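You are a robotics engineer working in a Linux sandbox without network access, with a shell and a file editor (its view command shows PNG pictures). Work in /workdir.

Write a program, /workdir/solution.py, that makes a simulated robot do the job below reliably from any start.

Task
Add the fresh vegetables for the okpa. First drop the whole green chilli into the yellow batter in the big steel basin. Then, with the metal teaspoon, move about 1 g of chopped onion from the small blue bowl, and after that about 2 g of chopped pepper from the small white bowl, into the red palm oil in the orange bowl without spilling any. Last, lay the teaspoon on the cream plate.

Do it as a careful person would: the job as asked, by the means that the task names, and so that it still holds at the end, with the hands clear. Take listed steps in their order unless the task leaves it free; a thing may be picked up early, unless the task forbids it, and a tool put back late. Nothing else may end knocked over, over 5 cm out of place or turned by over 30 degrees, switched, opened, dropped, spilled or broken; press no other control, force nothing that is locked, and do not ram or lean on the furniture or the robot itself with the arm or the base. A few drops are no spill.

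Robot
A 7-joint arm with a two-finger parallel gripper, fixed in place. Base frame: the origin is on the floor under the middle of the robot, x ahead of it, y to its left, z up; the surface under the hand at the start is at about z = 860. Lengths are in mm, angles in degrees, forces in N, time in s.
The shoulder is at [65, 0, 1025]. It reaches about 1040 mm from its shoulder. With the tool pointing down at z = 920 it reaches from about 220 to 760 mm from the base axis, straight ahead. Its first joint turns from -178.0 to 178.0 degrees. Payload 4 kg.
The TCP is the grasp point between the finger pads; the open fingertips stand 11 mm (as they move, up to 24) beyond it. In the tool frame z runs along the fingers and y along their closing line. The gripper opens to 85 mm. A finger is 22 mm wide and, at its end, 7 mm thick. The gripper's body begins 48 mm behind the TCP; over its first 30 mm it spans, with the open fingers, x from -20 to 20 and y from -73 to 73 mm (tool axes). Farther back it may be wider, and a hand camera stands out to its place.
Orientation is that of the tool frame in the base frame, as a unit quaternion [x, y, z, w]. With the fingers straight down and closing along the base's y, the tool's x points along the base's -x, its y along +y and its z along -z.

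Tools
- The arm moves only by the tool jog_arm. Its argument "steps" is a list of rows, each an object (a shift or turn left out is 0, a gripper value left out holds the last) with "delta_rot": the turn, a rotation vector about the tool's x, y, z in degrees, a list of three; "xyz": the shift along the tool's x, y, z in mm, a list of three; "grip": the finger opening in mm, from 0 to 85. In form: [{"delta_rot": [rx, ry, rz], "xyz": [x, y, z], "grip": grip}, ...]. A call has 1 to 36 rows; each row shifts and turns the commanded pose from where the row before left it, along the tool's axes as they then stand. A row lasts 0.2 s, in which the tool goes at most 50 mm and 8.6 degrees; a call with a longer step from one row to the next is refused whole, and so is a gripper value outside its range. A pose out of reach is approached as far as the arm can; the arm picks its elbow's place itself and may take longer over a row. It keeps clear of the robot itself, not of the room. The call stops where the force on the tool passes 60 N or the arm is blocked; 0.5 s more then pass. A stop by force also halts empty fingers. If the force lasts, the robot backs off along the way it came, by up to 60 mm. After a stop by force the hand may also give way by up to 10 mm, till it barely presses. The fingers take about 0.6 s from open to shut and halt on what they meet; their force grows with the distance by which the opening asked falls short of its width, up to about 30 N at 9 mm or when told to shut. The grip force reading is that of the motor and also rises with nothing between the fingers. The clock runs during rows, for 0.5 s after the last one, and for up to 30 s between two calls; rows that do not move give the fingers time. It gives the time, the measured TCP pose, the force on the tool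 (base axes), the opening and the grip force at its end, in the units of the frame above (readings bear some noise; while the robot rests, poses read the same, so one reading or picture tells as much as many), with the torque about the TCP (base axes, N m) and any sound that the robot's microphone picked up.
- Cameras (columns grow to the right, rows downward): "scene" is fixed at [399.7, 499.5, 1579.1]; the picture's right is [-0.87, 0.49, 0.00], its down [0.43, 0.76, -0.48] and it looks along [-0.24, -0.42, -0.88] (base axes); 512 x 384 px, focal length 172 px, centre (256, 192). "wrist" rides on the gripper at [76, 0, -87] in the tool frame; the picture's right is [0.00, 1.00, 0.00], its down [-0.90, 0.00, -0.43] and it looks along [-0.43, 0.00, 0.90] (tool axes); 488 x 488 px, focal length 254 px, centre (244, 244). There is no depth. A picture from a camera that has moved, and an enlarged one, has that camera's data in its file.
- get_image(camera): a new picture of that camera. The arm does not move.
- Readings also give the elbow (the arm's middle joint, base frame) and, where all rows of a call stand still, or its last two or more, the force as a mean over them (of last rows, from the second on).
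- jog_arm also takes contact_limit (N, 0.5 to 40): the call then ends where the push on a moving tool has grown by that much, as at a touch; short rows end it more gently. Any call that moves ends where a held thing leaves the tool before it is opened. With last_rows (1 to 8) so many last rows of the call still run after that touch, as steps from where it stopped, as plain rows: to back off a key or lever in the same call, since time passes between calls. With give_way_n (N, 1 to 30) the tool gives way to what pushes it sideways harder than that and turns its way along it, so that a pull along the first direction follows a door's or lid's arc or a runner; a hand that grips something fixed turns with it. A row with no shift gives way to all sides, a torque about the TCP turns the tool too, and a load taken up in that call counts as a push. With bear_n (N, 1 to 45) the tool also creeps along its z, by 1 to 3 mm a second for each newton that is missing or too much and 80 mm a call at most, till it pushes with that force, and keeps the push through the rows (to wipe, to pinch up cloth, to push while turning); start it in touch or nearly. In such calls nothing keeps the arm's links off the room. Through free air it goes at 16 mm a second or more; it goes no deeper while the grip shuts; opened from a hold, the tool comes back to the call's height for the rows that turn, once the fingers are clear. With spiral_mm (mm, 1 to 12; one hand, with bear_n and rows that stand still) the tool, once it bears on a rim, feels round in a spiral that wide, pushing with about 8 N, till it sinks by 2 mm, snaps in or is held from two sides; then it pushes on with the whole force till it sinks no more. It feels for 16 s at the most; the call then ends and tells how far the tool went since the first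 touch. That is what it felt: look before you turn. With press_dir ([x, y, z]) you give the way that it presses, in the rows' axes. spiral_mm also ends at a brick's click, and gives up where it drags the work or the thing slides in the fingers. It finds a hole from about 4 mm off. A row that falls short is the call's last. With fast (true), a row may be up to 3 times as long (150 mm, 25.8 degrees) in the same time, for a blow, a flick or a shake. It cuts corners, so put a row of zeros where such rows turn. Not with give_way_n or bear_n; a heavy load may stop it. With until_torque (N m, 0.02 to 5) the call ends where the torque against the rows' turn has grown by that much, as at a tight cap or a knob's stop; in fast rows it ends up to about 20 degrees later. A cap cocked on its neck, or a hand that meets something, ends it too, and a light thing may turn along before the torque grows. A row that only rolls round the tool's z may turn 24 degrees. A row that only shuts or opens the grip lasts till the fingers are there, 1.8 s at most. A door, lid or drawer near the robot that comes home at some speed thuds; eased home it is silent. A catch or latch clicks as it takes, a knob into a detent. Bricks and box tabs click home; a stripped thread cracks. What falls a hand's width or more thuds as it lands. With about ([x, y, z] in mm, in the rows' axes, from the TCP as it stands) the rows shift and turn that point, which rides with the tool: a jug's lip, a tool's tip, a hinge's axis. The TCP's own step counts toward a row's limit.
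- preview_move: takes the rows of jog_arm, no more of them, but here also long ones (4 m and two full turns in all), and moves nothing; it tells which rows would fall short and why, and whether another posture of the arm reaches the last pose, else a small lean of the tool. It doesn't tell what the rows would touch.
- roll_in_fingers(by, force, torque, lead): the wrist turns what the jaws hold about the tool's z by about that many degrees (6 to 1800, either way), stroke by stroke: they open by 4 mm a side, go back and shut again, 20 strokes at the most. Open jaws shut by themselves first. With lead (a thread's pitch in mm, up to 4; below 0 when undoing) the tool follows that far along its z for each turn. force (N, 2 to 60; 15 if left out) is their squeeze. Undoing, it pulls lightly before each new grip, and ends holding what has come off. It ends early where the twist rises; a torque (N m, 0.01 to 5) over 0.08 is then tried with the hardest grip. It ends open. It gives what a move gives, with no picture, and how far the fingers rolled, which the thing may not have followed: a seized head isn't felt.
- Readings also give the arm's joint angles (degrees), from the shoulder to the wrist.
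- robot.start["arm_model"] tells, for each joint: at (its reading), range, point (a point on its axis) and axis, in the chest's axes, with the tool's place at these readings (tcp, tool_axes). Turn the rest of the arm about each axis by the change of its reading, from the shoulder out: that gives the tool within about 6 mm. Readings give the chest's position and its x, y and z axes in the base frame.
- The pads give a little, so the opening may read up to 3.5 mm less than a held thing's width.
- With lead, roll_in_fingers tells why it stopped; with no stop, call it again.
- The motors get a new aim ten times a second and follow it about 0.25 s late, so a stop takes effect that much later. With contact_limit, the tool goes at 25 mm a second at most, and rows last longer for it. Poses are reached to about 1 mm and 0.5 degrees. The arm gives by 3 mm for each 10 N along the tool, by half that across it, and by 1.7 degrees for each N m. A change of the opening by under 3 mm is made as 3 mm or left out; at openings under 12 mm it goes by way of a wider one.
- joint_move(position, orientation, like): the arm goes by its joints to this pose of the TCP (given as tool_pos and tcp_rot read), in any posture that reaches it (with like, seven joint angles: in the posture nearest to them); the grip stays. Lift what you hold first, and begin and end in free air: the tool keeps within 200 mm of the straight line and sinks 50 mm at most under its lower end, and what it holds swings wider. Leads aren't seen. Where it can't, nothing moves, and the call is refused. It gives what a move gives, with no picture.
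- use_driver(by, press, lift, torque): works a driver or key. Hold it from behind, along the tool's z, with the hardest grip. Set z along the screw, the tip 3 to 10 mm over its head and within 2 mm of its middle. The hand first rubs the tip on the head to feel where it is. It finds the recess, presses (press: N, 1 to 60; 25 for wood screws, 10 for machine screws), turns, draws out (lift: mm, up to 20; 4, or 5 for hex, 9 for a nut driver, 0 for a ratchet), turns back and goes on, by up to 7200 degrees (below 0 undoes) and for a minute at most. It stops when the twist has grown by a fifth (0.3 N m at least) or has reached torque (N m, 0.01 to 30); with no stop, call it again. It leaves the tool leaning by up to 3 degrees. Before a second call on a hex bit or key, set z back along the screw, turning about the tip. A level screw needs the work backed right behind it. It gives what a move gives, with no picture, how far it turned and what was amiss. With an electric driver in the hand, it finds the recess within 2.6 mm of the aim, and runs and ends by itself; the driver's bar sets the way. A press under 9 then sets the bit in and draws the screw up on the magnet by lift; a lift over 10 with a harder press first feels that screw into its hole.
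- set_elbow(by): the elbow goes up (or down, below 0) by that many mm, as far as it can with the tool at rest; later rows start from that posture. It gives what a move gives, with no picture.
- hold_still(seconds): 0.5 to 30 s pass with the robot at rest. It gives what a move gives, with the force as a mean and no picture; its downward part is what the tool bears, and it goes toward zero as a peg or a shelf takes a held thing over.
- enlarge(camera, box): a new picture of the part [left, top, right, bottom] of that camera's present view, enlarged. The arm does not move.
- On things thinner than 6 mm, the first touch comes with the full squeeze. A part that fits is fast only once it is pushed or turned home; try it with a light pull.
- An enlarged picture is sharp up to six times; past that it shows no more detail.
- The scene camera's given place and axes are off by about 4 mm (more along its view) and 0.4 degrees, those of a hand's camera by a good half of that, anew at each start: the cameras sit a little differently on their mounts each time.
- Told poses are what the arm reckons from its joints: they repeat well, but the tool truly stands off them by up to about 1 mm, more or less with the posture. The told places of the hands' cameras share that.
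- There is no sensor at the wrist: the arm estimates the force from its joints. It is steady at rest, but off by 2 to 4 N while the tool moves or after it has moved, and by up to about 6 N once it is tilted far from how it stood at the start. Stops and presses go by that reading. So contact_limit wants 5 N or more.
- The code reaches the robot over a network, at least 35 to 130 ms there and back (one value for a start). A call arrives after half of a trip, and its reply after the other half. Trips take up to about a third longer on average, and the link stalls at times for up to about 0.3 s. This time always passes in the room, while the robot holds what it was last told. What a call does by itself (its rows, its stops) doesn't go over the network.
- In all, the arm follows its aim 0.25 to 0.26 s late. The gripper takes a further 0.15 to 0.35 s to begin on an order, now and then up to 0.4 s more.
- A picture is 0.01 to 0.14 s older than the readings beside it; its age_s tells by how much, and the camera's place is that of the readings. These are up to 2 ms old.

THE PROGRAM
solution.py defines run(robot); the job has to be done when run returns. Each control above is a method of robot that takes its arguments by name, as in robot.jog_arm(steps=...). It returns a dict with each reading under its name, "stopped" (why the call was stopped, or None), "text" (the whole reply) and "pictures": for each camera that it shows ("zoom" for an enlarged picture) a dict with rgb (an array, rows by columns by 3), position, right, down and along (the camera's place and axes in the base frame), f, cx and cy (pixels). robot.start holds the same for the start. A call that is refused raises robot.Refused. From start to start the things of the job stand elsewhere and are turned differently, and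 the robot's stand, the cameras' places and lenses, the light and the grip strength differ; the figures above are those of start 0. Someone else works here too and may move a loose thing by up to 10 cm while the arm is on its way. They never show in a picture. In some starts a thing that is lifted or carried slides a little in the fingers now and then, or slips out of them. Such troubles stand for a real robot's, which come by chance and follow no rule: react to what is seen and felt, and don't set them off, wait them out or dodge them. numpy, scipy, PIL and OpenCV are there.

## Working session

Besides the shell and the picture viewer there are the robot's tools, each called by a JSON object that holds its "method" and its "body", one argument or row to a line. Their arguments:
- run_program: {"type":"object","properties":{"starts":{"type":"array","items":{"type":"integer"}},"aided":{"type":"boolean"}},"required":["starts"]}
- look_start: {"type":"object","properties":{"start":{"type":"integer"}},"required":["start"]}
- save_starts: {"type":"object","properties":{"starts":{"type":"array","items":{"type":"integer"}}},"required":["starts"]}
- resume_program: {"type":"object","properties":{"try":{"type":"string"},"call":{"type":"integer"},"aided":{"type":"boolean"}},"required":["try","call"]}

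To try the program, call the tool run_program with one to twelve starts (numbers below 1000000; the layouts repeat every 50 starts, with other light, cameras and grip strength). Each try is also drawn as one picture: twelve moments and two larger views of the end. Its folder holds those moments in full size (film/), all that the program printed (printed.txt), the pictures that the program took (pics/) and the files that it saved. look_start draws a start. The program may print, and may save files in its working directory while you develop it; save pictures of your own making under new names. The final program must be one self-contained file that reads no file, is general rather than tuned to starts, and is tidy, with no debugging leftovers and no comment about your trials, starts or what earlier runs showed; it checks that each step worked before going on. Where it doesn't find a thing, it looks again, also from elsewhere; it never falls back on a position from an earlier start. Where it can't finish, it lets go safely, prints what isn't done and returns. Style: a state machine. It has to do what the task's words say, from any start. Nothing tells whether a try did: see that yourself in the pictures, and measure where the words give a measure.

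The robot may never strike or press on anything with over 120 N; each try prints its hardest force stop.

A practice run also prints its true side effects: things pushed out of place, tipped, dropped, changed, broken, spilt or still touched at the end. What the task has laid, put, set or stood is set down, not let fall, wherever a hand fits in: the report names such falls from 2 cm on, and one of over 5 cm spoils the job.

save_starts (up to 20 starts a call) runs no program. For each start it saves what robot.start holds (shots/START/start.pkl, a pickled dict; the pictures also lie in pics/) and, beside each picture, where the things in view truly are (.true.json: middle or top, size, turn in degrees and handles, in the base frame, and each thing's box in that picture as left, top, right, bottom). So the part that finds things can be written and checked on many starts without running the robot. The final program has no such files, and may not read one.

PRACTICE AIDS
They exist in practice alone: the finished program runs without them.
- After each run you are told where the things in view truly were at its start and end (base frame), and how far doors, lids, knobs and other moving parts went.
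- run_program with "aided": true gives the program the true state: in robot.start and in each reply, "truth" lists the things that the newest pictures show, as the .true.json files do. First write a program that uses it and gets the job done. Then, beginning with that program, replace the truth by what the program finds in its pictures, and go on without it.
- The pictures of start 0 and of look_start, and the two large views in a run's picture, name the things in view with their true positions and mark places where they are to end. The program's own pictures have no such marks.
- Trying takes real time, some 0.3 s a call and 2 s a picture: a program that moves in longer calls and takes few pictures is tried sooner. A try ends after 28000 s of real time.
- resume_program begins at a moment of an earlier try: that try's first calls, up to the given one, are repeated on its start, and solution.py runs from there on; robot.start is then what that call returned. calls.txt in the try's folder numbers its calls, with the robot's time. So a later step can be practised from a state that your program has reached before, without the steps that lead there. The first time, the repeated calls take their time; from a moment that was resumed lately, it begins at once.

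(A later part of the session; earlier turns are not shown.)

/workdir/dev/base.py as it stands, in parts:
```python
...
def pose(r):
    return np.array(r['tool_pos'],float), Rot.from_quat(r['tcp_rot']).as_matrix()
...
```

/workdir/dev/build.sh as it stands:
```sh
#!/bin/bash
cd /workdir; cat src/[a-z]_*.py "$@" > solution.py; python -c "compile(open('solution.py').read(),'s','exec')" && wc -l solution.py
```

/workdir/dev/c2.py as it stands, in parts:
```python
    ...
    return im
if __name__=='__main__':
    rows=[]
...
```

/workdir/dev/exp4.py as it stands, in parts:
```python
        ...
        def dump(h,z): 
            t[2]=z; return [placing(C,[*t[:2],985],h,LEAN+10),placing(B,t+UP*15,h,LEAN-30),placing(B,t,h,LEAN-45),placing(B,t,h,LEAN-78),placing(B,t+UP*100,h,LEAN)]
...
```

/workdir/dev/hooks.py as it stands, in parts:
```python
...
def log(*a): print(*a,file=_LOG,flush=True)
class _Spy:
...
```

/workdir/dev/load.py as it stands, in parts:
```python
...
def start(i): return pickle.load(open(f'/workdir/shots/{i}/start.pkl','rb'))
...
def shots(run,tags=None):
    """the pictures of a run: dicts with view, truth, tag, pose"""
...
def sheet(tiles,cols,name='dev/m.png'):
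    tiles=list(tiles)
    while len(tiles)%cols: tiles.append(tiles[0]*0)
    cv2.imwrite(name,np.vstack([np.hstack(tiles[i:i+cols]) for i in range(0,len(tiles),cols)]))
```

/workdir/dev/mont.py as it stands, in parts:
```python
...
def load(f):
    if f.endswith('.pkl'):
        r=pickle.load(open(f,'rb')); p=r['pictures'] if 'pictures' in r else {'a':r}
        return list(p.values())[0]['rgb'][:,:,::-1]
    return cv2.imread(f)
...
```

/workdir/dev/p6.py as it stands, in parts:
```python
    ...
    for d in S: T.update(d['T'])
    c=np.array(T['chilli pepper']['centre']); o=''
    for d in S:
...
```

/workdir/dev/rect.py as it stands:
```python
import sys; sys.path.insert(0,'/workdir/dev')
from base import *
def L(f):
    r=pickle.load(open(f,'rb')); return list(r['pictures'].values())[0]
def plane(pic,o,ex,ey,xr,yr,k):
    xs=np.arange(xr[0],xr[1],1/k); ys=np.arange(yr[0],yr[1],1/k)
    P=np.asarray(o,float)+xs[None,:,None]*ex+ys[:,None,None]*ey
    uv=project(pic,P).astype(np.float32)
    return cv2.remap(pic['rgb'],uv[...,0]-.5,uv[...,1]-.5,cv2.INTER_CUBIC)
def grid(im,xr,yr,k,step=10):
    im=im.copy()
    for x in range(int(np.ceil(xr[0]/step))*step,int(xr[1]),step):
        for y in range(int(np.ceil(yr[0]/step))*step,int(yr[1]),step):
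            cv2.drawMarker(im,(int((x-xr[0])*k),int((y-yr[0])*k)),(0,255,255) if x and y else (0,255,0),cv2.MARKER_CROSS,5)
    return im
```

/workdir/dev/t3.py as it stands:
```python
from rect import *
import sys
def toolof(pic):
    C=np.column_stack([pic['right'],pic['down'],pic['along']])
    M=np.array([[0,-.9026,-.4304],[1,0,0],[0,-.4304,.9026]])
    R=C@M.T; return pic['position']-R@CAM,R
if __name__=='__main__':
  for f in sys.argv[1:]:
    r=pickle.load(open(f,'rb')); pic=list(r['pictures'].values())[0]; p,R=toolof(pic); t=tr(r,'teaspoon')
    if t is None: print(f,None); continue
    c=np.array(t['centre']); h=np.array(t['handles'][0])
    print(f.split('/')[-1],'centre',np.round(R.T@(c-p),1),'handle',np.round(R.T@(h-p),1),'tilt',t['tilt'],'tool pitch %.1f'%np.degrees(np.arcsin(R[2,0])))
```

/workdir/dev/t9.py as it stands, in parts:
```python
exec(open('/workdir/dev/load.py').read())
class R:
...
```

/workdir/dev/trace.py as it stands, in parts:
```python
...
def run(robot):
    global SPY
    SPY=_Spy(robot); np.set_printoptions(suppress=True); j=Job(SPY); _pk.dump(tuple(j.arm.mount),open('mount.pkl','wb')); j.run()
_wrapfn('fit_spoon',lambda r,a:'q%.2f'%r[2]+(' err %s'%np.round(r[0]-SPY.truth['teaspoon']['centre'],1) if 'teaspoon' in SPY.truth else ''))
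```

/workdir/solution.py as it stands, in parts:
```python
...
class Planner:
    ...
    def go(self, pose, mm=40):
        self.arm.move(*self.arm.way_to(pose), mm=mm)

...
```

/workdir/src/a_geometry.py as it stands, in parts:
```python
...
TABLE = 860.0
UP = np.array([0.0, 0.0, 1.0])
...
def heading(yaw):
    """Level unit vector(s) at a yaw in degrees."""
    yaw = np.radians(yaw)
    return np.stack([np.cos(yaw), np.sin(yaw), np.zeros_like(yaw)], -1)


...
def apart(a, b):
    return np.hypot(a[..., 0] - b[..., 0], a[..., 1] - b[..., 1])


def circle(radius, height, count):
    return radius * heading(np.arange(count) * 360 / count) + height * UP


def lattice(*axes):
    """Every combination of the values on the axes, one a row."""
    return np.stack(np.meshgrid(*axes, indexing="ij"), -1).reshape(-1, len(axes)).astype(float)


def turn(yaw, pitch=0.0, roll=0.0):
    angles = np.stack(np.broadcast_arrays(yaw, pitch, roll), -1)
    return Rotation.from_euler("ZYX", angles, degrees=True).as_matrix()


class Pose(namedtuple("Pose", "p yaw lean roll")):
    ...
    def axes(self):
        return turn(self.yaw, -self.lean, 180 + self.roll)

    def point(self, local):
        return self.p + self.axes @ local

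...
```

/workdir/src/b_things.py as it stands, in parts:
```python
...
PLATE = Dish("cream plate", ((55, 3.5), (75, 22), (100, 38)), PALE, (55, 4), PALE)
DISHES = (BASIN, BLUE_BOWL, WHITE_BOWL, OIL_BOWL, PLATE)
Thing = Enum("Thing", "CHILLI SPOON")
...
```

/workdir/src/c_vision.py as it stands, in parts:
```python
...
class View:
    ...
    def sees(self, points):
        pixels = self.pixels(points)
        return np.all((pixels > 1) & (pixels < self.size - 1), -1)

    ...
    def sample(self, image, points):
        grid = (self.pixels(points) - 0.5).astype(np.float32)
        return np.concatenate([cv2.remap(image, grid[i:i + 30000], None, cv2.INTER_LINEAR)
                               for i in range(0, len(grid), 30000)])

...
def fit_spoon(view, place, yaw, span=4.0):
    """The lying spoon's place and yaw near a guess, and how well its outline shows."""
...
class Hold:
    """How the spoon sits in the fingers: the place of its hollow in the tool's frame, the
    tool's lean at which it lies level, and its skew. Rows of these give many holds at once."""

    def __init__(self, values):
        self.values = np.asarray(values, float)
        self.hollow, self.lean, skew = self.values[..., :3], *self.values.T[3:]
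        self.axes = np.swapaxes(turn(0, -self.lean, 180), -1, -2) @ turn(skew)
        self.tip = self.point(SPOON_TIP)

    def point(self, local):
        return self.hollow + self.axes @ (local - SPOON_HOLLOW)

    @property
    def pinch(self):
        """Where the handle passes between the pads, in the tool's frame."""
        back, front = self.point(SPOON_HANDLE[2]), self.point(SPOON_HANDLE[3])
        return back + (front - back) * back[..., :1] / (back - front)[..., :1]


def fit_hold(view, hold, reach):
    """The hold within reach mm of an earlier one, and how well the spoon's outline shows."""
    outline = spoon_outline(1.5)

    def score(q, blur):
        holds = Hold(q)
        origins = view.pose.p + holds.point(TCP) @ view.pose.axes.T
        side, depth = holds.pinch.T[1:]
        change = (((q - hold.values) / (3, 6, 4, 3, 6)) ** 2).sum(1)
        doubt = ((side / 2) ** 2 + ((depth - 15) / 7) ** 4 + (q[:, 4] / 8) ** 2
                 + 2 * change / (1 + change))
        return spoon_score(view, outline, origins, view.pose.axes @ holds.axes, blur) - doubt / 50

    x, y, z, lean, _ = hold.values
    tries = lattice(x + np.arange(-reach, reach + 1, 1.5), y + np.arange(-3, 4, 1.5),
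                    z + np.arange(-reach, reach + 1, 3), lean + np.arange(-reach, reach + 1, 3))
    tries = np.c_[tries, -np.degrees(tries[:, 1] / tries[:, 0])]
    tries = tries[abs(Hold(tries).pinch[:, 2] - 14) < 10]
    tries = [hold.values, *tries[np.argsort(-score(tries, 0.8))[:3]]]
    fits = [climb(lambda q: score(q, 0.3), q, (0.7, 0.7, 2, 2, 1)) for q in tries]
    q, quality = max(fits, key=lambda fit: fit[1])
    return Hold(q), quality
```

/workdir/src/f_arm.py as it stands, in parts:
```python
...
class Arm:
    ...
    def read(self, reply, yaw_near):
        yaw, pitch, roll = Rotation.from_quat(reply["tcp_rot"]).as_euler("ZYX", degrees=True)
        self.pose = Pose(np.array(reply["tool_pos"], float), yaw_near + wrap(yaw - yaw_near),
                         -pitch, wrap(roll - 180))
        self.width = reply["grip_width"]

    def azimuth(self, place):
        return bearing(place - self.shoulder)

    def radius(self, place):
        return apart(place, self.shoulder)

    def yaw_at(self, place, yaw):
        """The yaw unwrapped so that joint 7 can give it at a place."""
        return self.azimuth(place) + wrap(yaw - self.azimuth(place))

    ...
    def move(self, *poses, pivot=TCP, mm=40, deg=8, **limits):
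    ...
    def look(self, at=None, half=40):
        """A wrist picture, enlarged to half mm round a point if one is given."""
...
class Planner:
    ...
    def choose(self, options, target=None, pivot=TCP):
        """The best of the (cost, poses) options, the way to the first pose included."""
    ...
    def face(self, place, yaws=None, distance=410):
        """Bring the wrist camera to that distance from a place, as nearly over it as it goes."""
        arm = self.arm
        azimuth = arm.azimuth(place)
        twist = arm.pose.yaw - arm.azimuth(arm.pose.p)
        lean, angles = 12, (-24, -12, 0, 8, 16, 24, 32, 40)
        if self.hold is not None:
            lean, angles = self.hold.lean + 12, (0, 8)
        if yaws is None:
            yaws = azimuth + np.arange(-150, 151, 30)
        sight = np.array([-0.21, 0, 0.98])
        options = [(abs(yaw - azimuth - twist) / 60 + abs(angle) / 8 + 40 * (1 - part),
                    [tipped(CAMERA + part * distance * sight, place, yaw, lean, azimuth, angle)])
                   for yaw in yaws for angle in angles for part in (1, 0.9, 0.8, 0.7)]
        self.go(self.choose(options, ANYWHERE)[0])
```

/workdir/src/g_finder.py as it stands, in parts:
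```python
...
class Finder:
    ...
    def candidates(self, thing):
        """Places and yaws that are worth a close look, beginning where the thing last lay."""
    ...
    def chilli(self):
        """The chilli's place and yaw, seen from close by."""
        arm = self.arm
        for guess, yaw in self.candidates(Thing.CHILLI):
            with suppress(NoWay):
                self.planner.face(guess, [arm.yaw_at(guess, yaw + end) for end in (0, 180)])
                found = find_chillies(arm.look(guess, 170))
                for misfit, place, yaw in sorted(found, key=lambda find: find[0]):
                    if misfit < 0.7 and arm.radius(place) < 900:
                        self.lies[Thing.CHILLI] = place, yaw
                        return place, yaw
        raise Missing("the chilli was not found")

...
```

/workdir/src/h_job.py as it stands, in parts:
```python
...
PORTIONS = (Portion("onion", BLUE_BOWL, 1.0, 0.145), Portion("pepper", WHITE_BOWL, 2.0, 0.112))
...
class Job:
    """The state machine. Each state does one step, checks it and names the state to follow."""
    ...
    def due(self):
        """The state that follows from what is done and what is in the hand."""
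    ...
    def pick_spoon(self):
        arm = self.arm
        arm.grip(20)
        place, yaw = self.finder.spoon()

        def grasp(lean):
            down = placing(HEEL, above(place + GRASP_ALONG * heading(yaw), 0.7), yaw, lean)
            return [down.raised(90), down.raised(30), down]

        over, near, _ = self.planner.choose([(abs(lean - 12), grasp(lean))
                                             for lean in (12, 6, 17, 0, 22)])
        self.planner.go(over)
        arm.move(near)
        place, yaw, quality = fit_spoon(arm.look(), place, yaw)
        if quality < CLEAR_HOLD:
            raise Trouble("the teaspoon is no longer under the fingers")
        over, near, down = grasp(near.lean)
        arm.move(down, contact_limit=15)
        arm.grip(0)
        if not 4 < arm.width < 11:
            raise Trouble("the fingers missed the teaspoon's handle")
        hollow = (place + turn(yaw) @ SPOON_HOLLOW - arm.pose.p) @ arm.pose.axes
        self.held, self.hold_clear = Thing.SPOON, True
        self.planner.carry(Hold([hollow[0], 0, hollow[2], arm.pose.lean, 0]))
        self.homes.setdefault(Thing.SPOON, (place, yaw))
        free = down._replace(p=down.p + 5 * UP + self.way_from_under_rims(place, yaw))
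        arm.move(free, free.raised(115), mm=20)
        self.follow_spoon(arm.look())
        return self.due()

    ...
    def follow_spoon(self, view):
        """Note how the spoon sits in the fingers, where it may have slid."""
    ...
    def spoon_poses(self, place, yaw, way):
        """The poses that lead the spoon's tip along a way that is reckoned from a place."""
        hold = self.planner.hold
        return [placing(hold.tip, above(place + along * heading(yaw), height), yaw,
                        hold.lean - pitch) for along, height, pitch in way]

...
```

```bash
cd /workdir && python - <<'E'
p='src/f_arm.py'; s=open(p).read()
s=s.replace('''        azimuth = arm.azimuth(place)
        twist =''','''        azimuth = arm.azimuth(place)
        place = place - max(arm.radius(place) - 760, 0) * heading(azimuth)
        twist =''')
open(p,'w').write(s)
p='src/g_finder.py'; s=open(p).read()
s=s.replace("self.planner.face(guess, [arm.yaw_at(guess, yaw + end) for end in (0, 180)])","self.planner.face(guess)")
s=s.replace("for guess, yaw in self.candidates(Thing.CHILLI):","for guess, _ in self.candidates(Thing.CHILLI):")
open(p,'w').write(s)
E
sed -n 1,200p dev/exp4.py | head -60; cat dev/cnt.py | head -40
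```

```text
def run(robot):
    a=Arm(robot); LEAN=12
    T,B,C,balls,c0=pick_truth(robot,a)
    D={n:np.array(T[n]['centre']) for n in WALL}
    key=int(T['teaspoon']['centre'][0])
    SRC={387:'white bowl',277:'blue bowl',515:'blue bowl',313:'white bowl'}[key]
    def shot(n): return zoomat(robot,*toolpix(C),66,n)
    def best(cands,skip=None,pivot=B):
        sc=[]
        for pref,poses in cands:
            p,R=dense(poses[0],poses,pivot)
            sc.append(min(reach(a.shoulder,p,R)-4,clearance({k:v for k,v in D.items() if k!=skip},p,R,balls)-8,0)*10-pref)
        k=int(np.argmax(sc)); log('best',sc[k]); return cands[k][1]
    shot('empty'); used=[]
    for k,u0 in enumerate([10,0,12,5,0,-10,-10]):
        o=D[SRC]
        def stroke(hy):
            def at(u,z,pitch): return placing(B,[*(o+heading(hy)*u)[:2],860+z],hy,LEAN-pitch)
            p0=np.interp(u0,PATH[:11,0],PATH[:11,2])+6; z0=np.interp(u0+4,PATH[:11,0],PATH[:11,1])
            return [at(0,120,-5),at(u0-8,60,p0+5),at(u0-8,24,p0+3),at(u0+2,z0,p0-3),*[at(*w) for w in PATH if w[0]>u0+4 or w[1]>30],at(22,125,-20),at(22,135,-32)]
        hs=a.az(o)+np.arange(-160,161,10.)
        P=best([(sum(np.exp(-(wrap(h-u)/35)**2) for u in used)+abs(h-a.pose.yaw)/900,stroke(h)) for h in hs],SRC); hy=P[0].yaw; used.append(hy)
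        a.move(*P[:3],pivot=B); a.move(*P[3:-2],pivot=B,mm=7,deg=4); shot('s%d_0'%k)
        a.move(*P[-2:],pivot=B,mm=15,deg=5); shot('s%d_1'%k)
        ce=a.pose.point(C); R=a.pose.R
        def shake(v,n):
            v=np.array(v,float); rows=[{'xyz':(v*s).tolist()} for s in [.5]+[-1,1]*n+[-.5]]
            r=robot.jog_arm(steps=rows); a.read(r)
        a.move(placing(C,ce,hy,LEAN+18),pivot=C)
        shake([0,24,0],3); shot('s%d_2'%k)
        shake([24,0,5],3); shot('s%d_3'%k)
        a.move(placing(C,ce-UP*15,hy,LEAN+8),pivot=C)
        shake([0,40,0],3); shot('s%d_4'%k)
        t=c0+heading(k*51.4)*35+heading(a.az(c0))*25
        def dump(h,z): 
            t[2]=z; return [placing(C,[*t[:2],985],h,LEAN+10),placing(B,t+UP*15,h,LEAN-30),placing(B,t,h,LEAN-45),placing(B,t,h,LEAN-78),placing(B,t+UP*100,h,LEAN)]
        P=best([(abs(h-a.pose.yaw)/300+(z-890)/30,dump(h,z)) for h in a.az(t)+np.arange(-160,161,10.) for z in (890,905,920)])
        a.move(P[0],pivot=B,mm=25); shot('s%d_5'%k)
        a.move(*P[1:4],pivot=B,deg=5); a.move(P[4],pivot=B)
        hy=a.pose.yaw; t=c0+heading(a.az(c0))*25
        a.move(placing(CAM,t+UP*260-heading(hy)*10+np.cross(UP,heading(hy))*100,hy,LEAN+13),pivot=B)
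        pic=snap(robot)['pictures']['wrist']; zoomat(robot,*project(pic,[*t[:2],864]),85,'d%d'%k)
import sys,time; sys.path.insert(0,'/workdir/dev')
from rect import *
from t3 import toolof
from scipy.spatial.transform import Rotation
K=5.; ND=24
def face_on(pic,centre):
    ez=centre-pic['position']; ez/=np.linalg.norm(ez)
    ex=pic['right']-ez*(ez@pic['right']); ex/=np.linalg.norm(ex)
    return plane(pic,centre,ex,np.cross(ez,ex),(-25,25),(-34,32),K)
def kernel(d,length=1.3,sig=.17):
    a=np.pi*d/ND; y,x=np.mgrid[-10:11,-10:11]/K
    t=x*np.cos(a)+y*np.sin(a); n=-x*np.sin(a)+y*np.cos(a)
    k=n*np.exp(-n*n/2/sig**2-(t/length)**4); return (2*k/np.abs(k).sum()).astype(np.float32)
def edges(views,E0=.05):
    out=[]
    xs=[np.sqrt(v.astype(np.float32)+4) for v in views]
    xs=[x/cv2.GaussianBlur(x.max(-1),(0,0),2*K)[...,None] for x in xs]
    for d in range(ND):
        k=kernel(d); out.append(np.sqrt(np.mean([(cv2.filter2D(x,-1,k)**2).sum(-1) for x in xs],0)))
    e=np.array(out); top=e.max(0)
    res=[]
    for d in range(ND):
        a=np.pi*d/ND; side=[cv2.warpAffine(e[d],np.float32([[1,0,-s*np.sin(a)],[0,1,s*np.cos(a)]]),e[d].shape[::-1]) for s in (-.45*K,.45*K)]
        r=np.maximum(e[d]-.5*(side[0]+side[1])-.8*(top-e[d]),0)
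        res.append(cv2.dilate(r/(r+E0),cv2.getStructuringElement(cv2.MORPH_CROSS,(3,3))))
    return np.array(res)
def templates(R0,H):
    a=np.radians(72*np.arange(5)); ring=R0*np.c_[np.cos(a),np.sin(a)]
    V=np.vstack([np.c_[ring,[-H/2]*5],np.c_[ring,[H/2]*5]])
    N=np.vstack([np.c_[np.cos(a+np.pi/5),np.sin(a+np.pi/5),np.zeros(5)],[0,0,-1],[0,0,1]])
    E=[(i,(i+1)%5,i,5) for i in range(5)]+[(5+i,5+(i+1)%5,i,6) for i in range(5)]+[(i,5+i,i,(i-1)%5) for i in range(5)]
    out=[]
    for tilt in (0,12,24,36,48,60,72,84):
        for spin in ([0] if tilt==0 else np.arange(0,72,24 if tilt<20 else 14.4)):
            for roll in np.arange(0,72 if tilt==0 else 360,8 if tilt==0 else 10):
                R=Rotation.from_euler('zxz',[spin,tilt,roll-spin],degrees=True).as_matrix()
                v=(V@R.T)[:,:2]*K; front=-(N@R.T)[:,2]; S=[]
                for i,j,f,g in E:
                    if max(front[f],front[g])<.12: continue
                    d=v[j]-v[i]; l=np.hypot(*d)/K
```

```bash
cd /workdir && df -h . | tail -1 && cat > dev/collect.py <<'E'
from scipy.spatial import Delaunay
class Collector(Job):
    N=12
    def __init__(s,robot):
        super().__init__(robot); s.rng=np.random.default_rng(int(abs(robot.start['pictures']['scene']['position'][0])*100)); s.rec=[]; s.spots=None; s.pick(); s.shots=[]
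    def pick(s):
        s.portions=[PORTIONS[int(len(s.rec)>=5)]]; s.h=s.rng.choice([2,3,4,5,6,7,7,7,8,9,10])
        if len(s.rec)==5: s.tracks=[]
        if len(s.rec)>=s.N: s.portions=[]
    def helping(s): return s.h
    def pieces_on_spoon(s):
        a=s.arm; s.follow_spoon(a.look()); h=s.planner.hold; v=a.look(a.pose.point(h.hollow),38)
        s.shots.append(dict(n=SPY.n,hold=h.values,clear=s.hold_clear)); return 1
    def count(s):
        s.shots=[]; r=Job.count(s); s.load_fits=True; return s.due()
    def find_spots(s):
        a=s.arm; T=SPY.truth; home,yaw=s.homes[Thing.SPOON]
        pts=[home+70*heading(yaw),home-70*heading(yaw),s.homes[Thing.CHILLI][0]]+[p+c for d,p in s.planner.dishes.items() for c in circle(d.wall[0][0]+15,0,8)]
        hull=Delaunay(np.array(pts)[:,:2]); g=lattice(np.arange(-800,800,8.),np.arange(-800,800,8.),[TABLE])
        ok=(a.radius(g)>250)&(a.radius(g)<640)
        for c in circle(22,0,6): ok&=hull.find_simplex((g+c)[:,:2])>=0
        for d,p in s.planner.dishes.items(): ok&=apart(g,p)>d.wall[-1][0]+42
        for n,t in T.items():
            if 'centre' in t and 'size' in t and n not in ['teaspoon','chilli pepper']+[d.name for d in DISHES] and t['centre'][2]>TABLE: ok&=apart(g,np.array(t['centre']))>min(max(t['size'][:2])/2,130)+45
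        for u in (-60,-30,0,30,60): ok&=apart(g,home+u*heading(yaw))>50
        g=g[ok]; g=g[np.argsort(a.radius(g))]; out=[]
        while len(g): out.append(g[0]); g=g[apart(g,g[0])>62]
        pl=s.planner.dishes[PLATE]; out=[pl+4*UP]+out
        log('spots',len(out)); return out
    def pour(s):
        a=s.arm; P=s.planner
        if s.spots is None: s.spots=s.find_spots(); s.si=0
        spot=s.spots[s.si%len(s.spots)]; s.si+=1; z=spot[2]-TABLE
        def poses(yaw,h,side):
            w=s.spoon_poses(spot,yaw,((15,110,-14),(5,70,0),(-12,20+z,28),(-4,20+z,42),(4,h+z,74),(0,90,40),(15,110,-14)))
            return [w[0]._replace(p=w[0].p+side*72*heading(yaw+90))]+w
        W=P.choose([(abs(yaw-a.pose.yaw)/200+h/10+(a.radius(poses(yaw,h,side)[0].p)>560)*5,poses(yaw,h,side)) for yaw in a.azimuth(spot)+np.arange(-160,161,20) for h in (20,35,50) for side in (-1,1)],spot,P.hold.tip)
        P.go(W[0],30); s.pieces_on_spoon(); a.look(spot,62); before=SPY.n
        s.load=0; tip=P.hold.tip; src=s.portions[0].name; h=s.h
        a.move(*W[1:6],pivot=tip,mm=20,deg=5); a.move(*W[6:],W[0],pivot=tip)
        a.look(spot,62); after=SPY.n; shots=s.shots; s.shots=[]; s.pieces_on_spoon()
        s.rec.append(dict(src=src,h=h,shots=shots,empty=s.shots,before=before,after=after,spot=spot)); _pk.dump(s.rec,open('rec.pkl','wb'))
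        s.pick(); return s.due()
    def report(s): print(len(s.rec),s.spoon_laid)
def run(robot):
    global SPY
    SPY=_Spy(robot); np.set_printoptions(suppress=True); j=Collector(SPY); _pk.dump(tuple(j.arm.mount),open('mount.pkl','wb')); j.run()
E
dev/build.sh dev/hooks.py dev/trace.py dev/collect.py
```

```text
/dev/vda        252G  2.4G   79G   3% /
1286 solution.py
```

{"method": "run_program", "body": {
  "starts": [1,2,3],
  "aided": true
}}

```text
start 1: the program ran to its end; ended at 852 s after 604 calls; force stops 0; side effects: spilled 5 ml or g; spilled 5 ml, and the words allow no drop; something was spilt; picture: runs/027_start1/film.png
truly, at the start (base frame, mm): chilli pepper middle [442.0, 294.0, 866.0], turned 95.0 degrees; steel basin middle [805.0, -40.0, 910.0], turned 81.0 degrees; teaspoon middle [367.0, -66.0, 867.0], turned 118.0 degrees; blue bowl middle [544.0, 148.0, 884.0], turned -101.0 degrees; orange bowl middle [500.0, -240.0, 893.0], turned -90.0 degrees; white bowl middle [549.0, -32.0, 884.0], turned -93.0 degrees; cream plate middle [359.0, -467.0, 879.0], turned 0.0 degrees
truly, at the end (base frame, mm): steel basin middle [805.0, -40.0, 910.0], turned 81.0 degrees; teaspoon middle [360.0, -467.0, 877.0], turned -116.0 degrees; blue bowl middle [544.0, 148.0, 884.0], turned -101.0 degrees; orange bowl middle [500.0, -240.0, 893.0], turned -90.0 degrees; white bowl middle [548.0, -31.0, 884.0], turned -93.0 degrees; cream plate middle [359.0, -467.0, 879.0], turned 0.0 degrees; kettle lid middle [697.0, -461.0, 1004.0], turned 71.0 degrees; aluminium kettle middle [710.0, -422.0, 986.0], turned 71.0 degrees; pink spoon middle [370.0, -745.0, 867.0], turned -90.0 degrees
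truly, parts that move: top counter drawer slides from 0 (shut) to 475 (open) mm: 0 at the start, 0 to 0 on the way, 0 at the end; second counter drawer slides from 0 (shut) to 475 (open) mm: 0 at the start, 0 to 0 on the way, 0 at the end
PICK_SPOON: the teaspoon is no longer under the fingers
SET_DOWN: stopped in row 1: the held thing left the tool; the commanded pose is now the measured one
PICK_SPOON: stopped in row 4: the held thing left the tool; the commanded pose is now the measured one
PICK_SPOON: stopped in row 5: the held thing left the tool; the commanded pose is now the measured one
12 True

start 2: the program ran to its end; ended at 453 s after 312 calls; force stops 0; side effects: spilled 5 ml or g; spilled 5 ml, and the words allow no drop; something was spilt; picture: runs/027_start2/film.png
truly, at the start (base frame, mm): chilli pepper middle [297.0, 407.0, 866.0], turned -172.0 degrees; steel basin middle [627.0, 643.0, 910.0], turned -146.0 degrees; teaspoon middle [387.0, 86.0, 867.0], turned -168.0 degrees; blue bowl middle [184.0, 634.0, 884.0], turned 24.0 degrees; orange bowl middle [559.0, 219.0, 893.0], turned -45.0 degrees; white bowl middle [431.0, 361.0, 884.0], turned -45.0 degrees; cream plate middle [678.0, -37.0, 879.0], turned -57.0 degrees
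truly, at the end (base frame, mm): steel basin middle [627.0, 643.0, 910.0], turned -146.0 degrees; teaspoon middle [678.0, -34.0, 876.0], turned -78.0 degrees; blue bowl middle [184.0, 634.0, 884.0], turned 24.0 degrees; orange bowl middle [559.0, 219.0, 893.0], turned -45.0 degrees; white bowl middle [431.0, 361.0, 884.0], turned -45.0 degrees; cream plate middle [678.0, -37.0, 879.0], turned -57.0 degrees; kettle lid middle [854.0, 203.0, 1004.0], turned 116.0 degrees; aluminium kettle middle [836.0, 239.0, 986.0], turned 116.0 degrees; pink spoon middle [824.0, -230.0, 867.0], turned -45.0 degrees
truly, parts that move: left counter cupboard door turns from 0 (shut) to 108 (open) degrees: 0 at the start, 0 to 0 on the way, 0 at the end
12 True

start 3: the program ran to its end; ended at 466 s after 312 calls; force stops 0; side effects: spilled 7 ml or g; spilled 7 ml, and the words allow no drop; something was spilt; picture: runs/027_start3/film.png
truly, at the start (base frame, mm): chilli pepper middle [305.0, 367.0, 866.0], turned -62.0 degrees; steel basin middle [672.0, 491.0, 910.0], turned -45.0 degrees; teaspoon middle [515.0, 8.0, 867.0], turned -125.0 degrees; blue bowl middle [262.0, 533.0, 884.0], turned 135.0 degrees; orange bowl middle [594.0, 184.0, 893.0], turned -45.0 degrees; white bowl middle [421.0, 289.0, 884.0], turned 43.0 degrees; cream plate middle [677.0, -109.0, 879.0], turned 150.0 degrees
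truly, at the end (base frame, mm): steel basin middle [672.0, 491.0, 910.0], turned -45.0 degrees; teaspoon middle [676.0, -110.0, 878.0], turned -110.0 degrees; blue bowl middle [262.0, 533.0, 884.0], turned 135.0 degrees; orange bowl middle [594.0, 184.0, 893.0], turned -45.0 degrees; white bowl middle [419.0, 293.0, 884.0], turned 41.0 degrees; cream plate middle [677.0, -109.0, 879.0], turned 150.0 degrees; kettle lid middle [890.0, 167.0, 1004.0], turned 116.0 degrees; aluminium kettle middle [872.0, 204.0, 986.0], turned 116.0 degrees; pink spoon middle [859.0, -265.0, 867.0], turned -45.0 degrees
truly, parts that move: top counter drawer slides from 0 (shut) to 475 (open) mm: 0 at the start, 0 to 0 on the way, 0 at the end; second counter drawer slides from 0 (shut) to 475 (open) mm: 0 at the start, 0 to 0 on the way, 0 at the end; left counter cupboard door turns from 0 (shut) to 108 (open) degrees: 0 at the start, 0 to 0 on the way, 0 at the end
12 True
```

```bash
cd /workdir; grep -h spots runs/027*/log.txt; du -sh runs/027*
```

```text
spots 17
spots 31
spots 20
80M	runs/027_start1
47M	runs/027_start2
51M	runs/027_start3
```

```bash
cd /workdir && grep -v "picture\|fit_spoon\|rim\|preview" runs/027_start1/log.txt | awk '/^[A-Z]/{st=$1} /fit_hold/{k=$0; sub(/.*#/,"#",k); sub(/ q.*/,"",k); sub(/#[0-9]* /,"",k); if(k!=last) print st, t, substr($0,14); last=k} /rows/{t=$2} /stopped/{print st, substr($0,1,110)} /SET_DOWN|PICK_SPOON/{print}' | awk 'NR<75' | cut -c1-120
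```

```text
PICK_SPOON load 0 {}
PICK_SPOON load 0 {}
PICK_SPOON t87.8 #69 [65  4 30 20 -4] q0.19 depth 10 | err [119  17 -98] pitch 8/8
PICK_SPOON t87.8 #69 [82  2 50 24 -2] q0.26 depth 19 | err [138  16 -81] pitch 12/8
SET_DOWN load 0 {}
SET_DOWN   #71 t90.0 rows 1 [ 428  -10 1004] 114 11 0 F [1 0 0] w 0.0 stopped in row 1: the held thing left the tool; t
PICK_SPOON load 0 {}
PICK_SPOON   #133 t182.4 rows 7 [443 -84 944] 102 11 0 F [1 1 1] w 0.0 stopped in row 4: the held thing left the tool; t
PICK_SPOON load 0 {}
PICK_SPOON t200.6 #149 [55  2 30 14 -1] q0.60 depth 18 | err [1 0 0] pitch 2/10
SCOOP t204.9 #153 [55  2 31 14 -1] q0.62 depth 19 | err [0 0 1] pitch -0/10
COUNT t213.4 #156 [54  3 33 14 -3] q0.48 depth 20 | err [-1 -1  1] pitch -11/20
COUNT t217.6 #159 [55  3 33 15 -3] q0.52 depth 19 | err [ 0 -1  1] pitch -13/22
COUNT t225.8 #163 [55  3 33 14 -2] q0.55 depth 19 | err [1 1 1] pitch -15/23
COUNT t236.2 #169 [54  4 41 24 -3] q0.44 depth 18 | err [ 2 -1  3] pitch -4/86
COUNT t236.2 #169 [52  2 41 31 -2] q0.44 depth 11 | err [ 2 -2 -2] pitch 2/86
SET_DOWN load 0 {}
SET_DOWN t243.7 #174 [53  3 41 32 -3] q0.37 depth 9 | err [ 3 -3 -1] pitch 1/85
PICK_SPOON load 0 {}
PICK_SPOON   #233 t340.0 rows 7 [425 -11 954] 84 12 0 F [1 0 0] w 0.0 stopped in row 5: the held thing left the tool; th
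PICK_SPOON load 0 {}
PICK_SPOON t365.3 #258 [55  0 29 12  0] q0.71 depth 18 | err [ 0  0 -1] pitch 0/0
SCOOP t370.9 #262 [54  0 31 15  0] q0.72 depth 18 | err [2 1 0] pitch 2/4
COUNT t379.0 #265 [55  0 30 13  0] q0.76 depth 19 | err [1 1 1] pitch -14/15
COUNT t385.8 #272 [54  0 33 16  0] q0.69 depth 19 | err [ 2  0 -1] pitch -10/11
COUNT t395.0 #278 [51  0 36 19  0] q0.70 depth 19 | err [ 1  1 -1] pitch -7/8
COUNT t408.7 #286 [51  0 37 20  0] q0.69 depth 19 | err [2 0 0] pitch -12/12
COUNT t416.3 #293 [48  0 39 22  0] q0.66 depth 19 | err [ 1  0 -1] pitch -12/12
COUNT t425.6 #299 [37  0 42 28  0] q0.58 depth 21 | err [1 0 0] pitch -6/5
SET_DOWN load 0 {}
SET_DOWN t435.5 #304 [37  0 43 28  0] q0.66 depth 22 | err [0 1 1] pitch -0/3
PICK_SPOON load 0 {}
PICK_SPOON t452.6 #320 [54  0 30 13  0] q0.71 depth 19 | err [0 0 0] pitch 1/4
SCOOP t456.5 #324 [54  0 31 13  0] q0.67 depth 19 | err [0 0 0] pitch 0/4
COUNT t464.9 #327 [51  0 36 19  0] q0.55 depth 19 | err [ 1  0 -1] pitch -7/8
COUNT t469.5 #330 [52  0 36 19  0] q0.67 depth 19 | err [1 0 0] pitch -14/15
COUNT t486.4 #340 [50  0 36 19  0] q0.73 depth 18 | err [ 1  1 -1] pitch -14/14
SCOOP t493.1 #345 [50  0 38 21  0] q0.63 depth 19 | err [0 1 0] pitch 1/5
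COUNT t501.5 #348 [50  0 38 20  0] q0.59 depth 20 | err [1 1 0] pitch -13/14
COUNT t511.2 #355 [50  0 38 21  0] q0.63 depth 20 | err [ 0  0 -1] pitch -14/16
COUNT t520.5 #361 [48  0 38 22  0] q0.66 depth 19 | err [ 0  0 -1] pitch -12/13
SCOOP t524.0 #366 [48  0 39 23  0] q0.65 depth 19 | err [ 0  0 -1] pitch 1/3
COUNT t531.8 #369 [48  0 40 23  0] q0.67 depth 20 | err [0 0 0] pitch -12/13
COUNT t538.9 #376 [45  0 41 25  0] q0.67 depth 19 | err [ 1  0 -1] pitch -11/13
COUNT t548.1 #382 [45  0 40 25  0] q0.67 depth 19 | err [ 1  0 -1] pitch -12/13
SET_DOWN load 0 {}
SET_DOWN t553.5 #387 [44  0 40 25  0] q0.72 depth 19 | err [ 0  0 -1] pitch -0/3
PICK_SPOON load 0 {}
PICK_SPOON t570.6 #403 [54  0 30 13  0] q0.70 depth 18 | err [0 0 0] pitch 1/5
COUNT t585.5 #413 [54  0 31 14  0] q0.64 depth 19 | err [0 0 1] pitch -13/16
COUNT t590.2 #417 [54  0 30 13  0] q0.60 depth 18 | err [ 0  0 -1] pitch -15/16
COUNT t599.5 #423 [54  0 30 14  0] q0.66 depth 18 | err [ 1  0 -2] pitch -14/14
SCOOP t605.9 #428 [54  0 31 14  0] q0.71 depth 18 | err [ 2  1 -1] pitch 1/3
COUNT t614.3 #431 [50  0 37 21  0] q0.60 depth 19 | err [1 1 1] pitch -5/7
COUNT t619.8 #438 [51  0 37 20  0] q0.78 depth 18 | err [2 1 0] pitch -14/15
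COUNT t629.0 #444 [50  0 35 19  0] q0.70 depth 18 | err [1 0 0] pitch -15/16
SCOOP t633.2 #449 [50  0 35 20  0] q0.74 depth 18 | err [ 1  0 -1] pitch 0/3
COUNT t641.2 #452 [50  0 36 20  0] q0.80 depth 18 | err [1 0 0] pitch -12/13
COUNT t644.3 #455 [51  0 36 20  0] q0.74 depth 18 | err [2 0 0] pitch -14/15
COUNT t647.7 #459 [51  0 35 19  0] q0.74 depth 18 | err [1 0 0] pitch -14/15
COUNT t657.6 #465 [45  0 40 26  0] q0.60 depth 18 | err [1 0 0] pitch -8/7
SET_DOWN load 0 {}
SET_DOWN t668.2 #470 [45  0 40 27  0] q0.70 depth 17 | err [ 0 -1 -1] pitch -0/3
PICK_SPOON load 0 {}
PICK_SPOON t719.0 #508 [55  0 29 13  0] q0.71 depth 18 | err [0 0 0] pitch 1/3
SCOOP t723.4 #512 [53  0 33 17  0] q0.67 depth 18 | err [1 1 0] pitch 4/4
COUNT t732.5 #515 [53  0 33 16  0] q0.66 depth 18 | err [ 0  0 -1] pitch -13/13
COUNT t735.4 #518 [53  0 34 16  0] q0.61 depth 19 | err [0 0 0] pitch -14/15
COUNT t740.2 #524 [52  0 36 20  0] q0.70 depth 18 | err [ 2  0 -1] pitch -10/11
COUNT t749.4 #530 [47  0 38 22  0] q0.66 depth 19 | err [ 1  0 -1] pitch -8/8
SCOOP t754.2 #535 [47  0 38 23  0] q0.73 depth 19 | err [2 1 0] pitch 0/4
COUNT t762.2 #538 [41  0 42 28  0] q0.76 depth 20 | err [2 0 0] pitch -7/8
COUNT t767.5 #545 [37  0 42 28  0] q0.64 depth 21 | err [2 1 1] pitch -14/13
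COUNT t776.7 #551 [42  1 26 14 -1] q0.63 depth 14 | err [ 2  0 -3] pitch -28/35
```

```bash
cd /workdir && cat > dev/lab.py <<'E'
exec(open('/workdir/dev/load.py').read())
def table_pieces(a,b,spot,K=3.):
    g=lattice(np.arange(-58,58,1/K),np.arange(-58,58,1/K),[0.]); n=int(round(np.sqrt(len(g)))); g=(g+spot+3*UP).reshape(n,n,3)
    A,B=(v.sample(v.rgb,g).astype(np.float32) for v in (a,b)); return A,B
if __name__=='__main__':
    tiles=[]
    for run in sys.argv[1:]:
        S={d['n']:d for d in shots(run,['pour'])}
        for k,r in enumerate(pickle.load(open(run+'/rec.pkl','rb'))):
            A,B=table_pieces(S[r['before']]['view'],S[r['after']]['view'],r['spot'])
            tiles.append(cv2.putText(cv2.resize(B[...,::-1].astype(np.uint8),(155,155),interpolation=cv2.INTER_AREA),'%d h%d'%(k,r['h']),(2,10),0,.35,(0,255,255)))
    sheet(tiles,9)
E
python dev/lab.py runs/027*
```

```text
Traceback (most recent call last):
  File "/workdir/dev/lab.py", line 10, in <module>
    A,B=table_pieces(S[r['before']]['view'],S[r['after']]['view'],r['spot'])
                     ~^^^^^^^^^^^^^
KeyError: 165
```

View /workdir/dev/m.png

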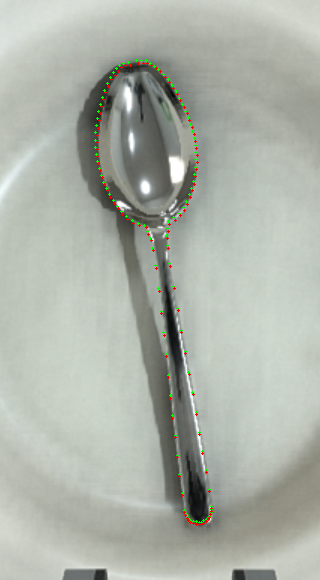

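```bash
cd /workdir && cat > dev/t9.py <<'E'
exec(open('/workdir/dev/load.py').read())
last=None; tiles=[]
for d in shots(sys.argv[1]):
    t=d['T'].get('teaspoon')
    if d['tag']=='pick_spoon' and t:
        c=np.array(t['centre']); v=d['view']; q=[fit_spoon(v,c-7*UP,t['yaw'])[2]] if v.sees(c) else [0]
        key=(t['centre'],t['yaw'],t['tilt'])
        if key!=last: print(); print(key,end=' ')
        last=key; print('%d%s:%.2f'%(d['n'],'z' if d['zoom'] else 's' if d['scene'] else '',q[0]),end=' ')
E
python dev/t9.py runs/027_start1; echo; sed -n '/#69 /,/#133 /p' runs/027_start1/log.txt | grep -v picture | cut -c1-80 | head -50;  sed -n '/#5[5-9] /,/#69 /p' runs/027_start1/log.txt | tail -8
```

```text
([367.0, -66.0, 867.0], 118.0, 0) 40z:0.69 
([400.0, -27.0, 867.0], 112.0, 18) 44:0.22 
([424.0, 3.0, 867.0], 115.0, 5) 52z:0.42 55:0.51 58:0.47 61z:0.70 65:0.70 
([445.0, -81.0, 875.0], 102.0, 8) 69:0.00 
([447.0, -85.0, 867.0], 103.0, 0) 79z:0.47 82:0.47 85:0.00 88z:0.00 91:0.00 94:0.00 97:0.48 100:0.24 101s:0.45 104z:0.00 107z:0.00 110z:0.00 113:0.41 116:0.49 119:0.00 122:0.00 123s:0.57 126z:0.68 130:0.74 
([439.0, -74.0, 867.0], 101.0, 13) 141z:0.58 145:0.65 
([439.0, -72.0, 987.0], 100.0, 10) 149:0.00 
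([426.0, 1.0, 867.0], 84.0, 13) 182z:0.63 185:0.58 188:0.48 191:0.00 194:0.58 197:0.55 200:0.00 201s:0.39 204z:0.00 207z:0.00 210z:0.00 213:0.00 216:0.67 219:0.57 222:0.00 223s:0.40 226z:0.65 230:0.59 
([430.0, -5.0, 867.0], 83.0, 0) 241z:0.70 244:0.51 247:0.43 250z:0.71 254:0.68 
([431.0, -5.0, 987.0], 83.0, 0) 258:0.00 
([424.0, 2.0, 867.0], 115.0, 5) 312z:0.72 316:0.71 
([424.0, 1.0, 987.0], 115.0, 4) 320:0.00 
([424.0, 2.0, 867.0], 115.0, 5) 395z:0.72 399:0.69 
([424.0, 3.0, 987.0], 115.0, 5) 403:0.00 
([423.0, 2.0, 867.0], 114.0, 3) 478z:0.70 481:0.55 484:0.54 487:0.00 490:0.54 493:0.56 496:0.00 497s:0.47 500z:0.71 504:0.73 
([423.0, 2.0, 988.0], 114.0, 3) 508:0.00 
([423.0, 2.0, 867.0], 114.0, 0) 564z:0.73 568:0.72 
([423.0, 1.0, 987.0], 115.0, 1) 572:0.00 
    fit_hold #69 [65  4 30 20 -4] q0.19 depth 10 | err [119  17 -98] pitch 8/8
    fit_hold #69 [82  2 50 24 -2] q0.26 depth 19 | err [138  16 -81] pitch 12/8
SET_DOWN load 0 {}
  #71 t90.0 rows 1 [ 428  -10 1004] 114 11 0 F [1 0 0] w 0.0 stopped in row 1: t
RECOVER load 0 {}
  #73 t93.0 rows 2 [ 428   -9 1004] 114 11 0 F [1 0 0] w 25.9  
  #74 t94.4 rows 4 [ 428   -9 1034] 114 11 0 F [-1  0  1] w 25.9  
  #75 t95.2 rows 1 [ 428   -9 1040] 114 11 0 F [0 0 1] w 25.9  
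PICK_SPOON load 0 {}
  #76 t96.5 rows 2 [ 428   -9 1040] 114 11 0 F [0 0 1] w 19.9  
  #78 t98.0 rows 4 [ 451  -61 1170] 114 11 0 F [2 0 0] w 19.9  
    fit_spoon q0.17 err [-11.1  83.   -7. ]
  #81 t100.2 rows 6 [ 411 -153 1170] 74 12 0 F [2 0 0] w 19.9  
  #84 t102.8 rows 8 [ 442   28 1169] 102 11 0 F [1 1 0] w 19.9  
    fit_spoon q0.43 err [ 141.  -105.9   -7. ]
    fit_spoon q0.41 err [111.6 135.3  -7. ]
    fit_spoon q0.17 err [-206.6  262.4   -7. ]
    fit_spoon q0.44 err [ 183.6 -100.6   -7. ]
    fit_spoon q0.47 err [242.8 212.9  -7. ]
    fit_spoon q0.29 err [320.1 215.8  -7. ]
    fit_spoon q0.52 err [177.5 186.5  -7. ]
    fit_spoon q0.44 err [304.1 142.4  -7. ]
  #87 t107.3 rows 5 [ 606   49 1170] 69 12 0 F [0 1 0] w 19.9  
    fit_spoon q0.31 err [180.5 184.3  -7. ]
  #90 t110.3 rows 10 [ 421  302 1227] 136 12 -8 F [1 1 0] w 19.9  
  #93 t113.2 rows 10 [ 527   64 1227] 104 11 -7 F [0 0 0] w 19.9  
  #96 t115.7 rows 8 [ 489 -192 1226] 72 12 -7 F [1 0 1] w 19.9  
  #99 t118.3 rows 8 [ 324 -391 1228] 40 11 -8 F [2 0 2] w 19.9  
    fit_spoon q0.43 err [253.3 672.8  -7. ]
    fit_spoon q0.56 err [176.6 646.9  -7. ]
    fit_spoon q0.44 err [-73.6 490.   -7. ]
    fit_spoon q0.49 err [184.  742.9  -7. ]
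    fit_spoon q0.47 err [244.7 212.7  -7. ]
    fit_spoon q0.39 err [370.5 480.6  -7. ]
    fit_spoon q0.37 err [348.9 159.   -7. ]
    fit_spoon q0.51 err [304.  145.8  -7. ]
    fit_spoon q0.50 err [158.2 104.8  -7. ]
    fit_spoon q0.42 err [ 378.7 -280.4   -7. ]
    fit_spoon q0.44 err [ 63.2 -62.5  -7. ]
    fit_spoon q0.45 err [ 141.8 -106.1   -7. ]
    fit_spoon q0.49 err [ -24.9 -109.2   -7. ]
    fit_spoon q0.48 err [  13.5 -566.    -7. ]
    fit_spoon q0.46 err [-12.7 -81.1  -7. ]
    fit_spoon q0.38 err [-257.4 -149.9   -7. ]
    fit_spoon q0.72 err [ -79.3 -652.2   -7. ]
    fit_spoon q0.53 err [ 243.  -371.9   -7. ]
    fit_spoon q0.48 err [371.4 123.6  -7. ]
    fit_spoon q0.30 err [-437.2   99.9   -7. ]
  #103 t137.9 rows 32 [ 592   66 1134] -156 -26 12 F [1 0 0] w 19.9  
    fit_spoon q0.20 err [301.4 142.8  -7. ]
  #63 t81.5 rows 5 [429  -9 977] 114 11 0 F [1 0 1] w 19.9  
  #64 t82.5 rows 2 [429  -9 916] 114 11 0 F [1 1 1] w 19.9  
  #65 picture
    fit_spoon q0.70 err [-0.9 -0.4 -7. ]
  #66 t84.4 rows 1 [428  -9 886] 114 12 0 F [1 0 0] w 19.9  
  #67 t85.8 rows 2 [428  -9 886] 114 11 0 F [1 0 0] w 6.6  
  #68 t87.8 rows 7 [ 428   -8 1007] 114 11 0 F [1 0 0] w 7.3  
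  #69 picture
```

```bash
cd /workdir && python - <<'E'
p='src/c_vision.py'; s=open(p).read()
s=s.replace("tool's lean at which it lies level, and its skew. Rows of these give many holds at once.","tool's lean at which it lies level, its skew and its roll. Rows of these give many holds.")
s=s.replace("self.hollow, self.lean, skew = self.values[..., :3], *self.values.T[3:]","self.hollow, self.lean, skew, self.roll = self.values[..., :3], *self.values.T[3:]")
s=s.replace("@ turn(skew)\n","@ turn(skew, 0, self.roll)\n")
s=s.replace("(3, 6, 4, 3, 6)) ** 2)","(3, 6, 4, 3, 6, 20)) ** 2)")
s=s.replace("x, y, z, lean, _ = hold.values","x, y, z, lean, _, roll = hold.values")
s=s.replace("tries = np.c_[tries, -np.degrees(tries[:, 1] / tries[:, 0])]","tries = np.c_[tries, -np.degrees(tries[:, 1] / tries[:, 0]), np.full(len(tries), roll)]")
s=s.replace("(0.7, 0.7, 2, 2, 1)) for","(0.7, 0.7, 2, 2, 1, 8)) for")
open(p,'w').write(s)
p='src/h_job.py'; s=open(p).read()
s=s.replace("arm.pose.lean, 0]))","arm.pose.lean, 0, 0]))")
open(p,'w').write(s)
E
cat > dev/h11.py <<'E'
exec(open('/workdir/dev/load.py').read())
import re
for run in sys.argv[1:]:
    prev={}
    for l in open(run+'/log.txt'):
        m=re.search(r'fit_hold #(\d+) \[([^\]]*)\]',l)
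        if m: prev[int(m[1])]=[float(x) for x in m[2].split()][:5]
    rows=[]
    for d in shots(run):
        t=d['T'].get('teaspoon')
        if d['n'] in prev and t and len(rows)<int(45):
            h,q=fit_hold(d['view'],Hold(prev[d['n']]+[0]),3)
            ax=d['pose'].axes@h.axes; pitch=np.degrees(np.arcsin(-ax[2,0]))
            tr=np.sqrt(max(t['tilt']**2-pitch**2,0))
            rows.append('%d:%.0f/%.0f%s(%.2f)'%(d['n'],h.roll,tr,'*' if abs(pitch)<4 else '',q))
    print(run,' '.join(rows))
E
time python dev/h11.py runs/027_start1 runs/027_start2 runs/025_start4
```

```text
runs/027_start1 69:-17/0(0.33) 149:-9/10*(0.68) 153:-10/10*(0.66) 156:-11/17(0.53) 159:-3/18(0.53) 163:-15/16(0.63) 169:-14/86*(0.52) 174:-7/85*(0.38) 258:-1/0*(0.71) 262:1/3*(0.74) 265:-1/5(0.77) 268:0/5(0.71) 272:-0/4(0.72) 278:-0/3(0.73) 283:0/3*(0.66) 286:-1/4(0.69) 289:-1/6(0.66) 293:-3/3(0.69) 299:-1/0(0.62) 304:-1/3*(0.67) 320:1/4*(0.71) 324:4/4*(0.68) 327:1/4(0.58) 330:2/6(0.67) 334:0/3(0.71) 340:1/3(0.74) 345:1/5*(0.65) 348:-1/5(0.59) 351:-1/7(0.56) 355:3/9(0.63) 361:-1/4(0.67) 366:-2/3*(0.66) 369:2/7(0.67) 372:-0/6(0.55) 376:-1/6(0.70) 382:-0/6(0.67) 387:0/3*(0.72) 403:1/5*(0.71) 407:0/5*(0.71) 410:1/7(0.72) 413:1/9(0.64) 417:9/5(0.62) 423:-4/3(0.68) 428:0/3*(0.71) 431:-0/5(0.64)
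runs/027_start2 48:-1/0*(0.67) 52:-1/1*(0.68) 55:1/5(0.65) 58:-0/6(0.64) 62:-1/4(0.77) 68:-1/2(0.78) 74:0/2*(0.69) 77:-0/3(0.74) 80:0/2(0.64) 84:-0/0(0.68) 90:-0/4(0.67) 95:2/1*(0.67) 98:1/5(0.75) 101:-1/3(0.70) 105:-2/3(0.68) 111:-2/0(0.68) 116:1/0*(0.63) 119:1/5(0.60) 122:-1/7(0.59) 126:-0/6(0.65) 132:-1/5(0.68) 137:1/2*(0.63) 140:1/3(0.67) 143:1/4(0.66) 147:-0/4(0.68) 153:-1/4(0.69) 158:-2/3*(0.62) 161:1/5(0.71) 164:2/7(0.65) 168:1/5(0.67) 174:-0/4(0.69) 179:3/3*(0.68) 182:-2/3(0.70) 185:-3/9(0.65) 189:-1/7(0.83) 195:-0/6(0.76) 200:3/3*(0.63) 203:-1/3(0.73) 206:1/7(0.62) 210:0/6(0.69) 216:-0/0(0.69) 221:2/3*(0.68) 224:-0/2(0.83) 227:0/5(0.74) 231:0/4(0.69)
runs/025_start4 62:-8/11*(0.67) 65:-10/10*(0.55) 68:-10/15(0.65) 71:-8/15(0.58) 75:-13/14(0.75) 78:-1/89(0.50) 82:2/89*(0.43) 85:-1/87(0.45) 88:-1/85(0.48) 92:-28/85(0.44) 96:-20/84(0.45) 99:-1/87*(0.49) 103:8/87*(0.42) 105:4/87*(0.46) 108:-3/84(0.42) 112:-6/84(0.44) 115:0/87(0.48) 119:2/89(0.43) 121:8/87(0.47) 124:2/90(0.46) 128:-7/85(0.48) 131:-3/85(0.43) 134:3/89*(0.44) 138:3/89*(0.47)
real	0m25.228s
user	0m24.386s
sys	0m0.973s
```

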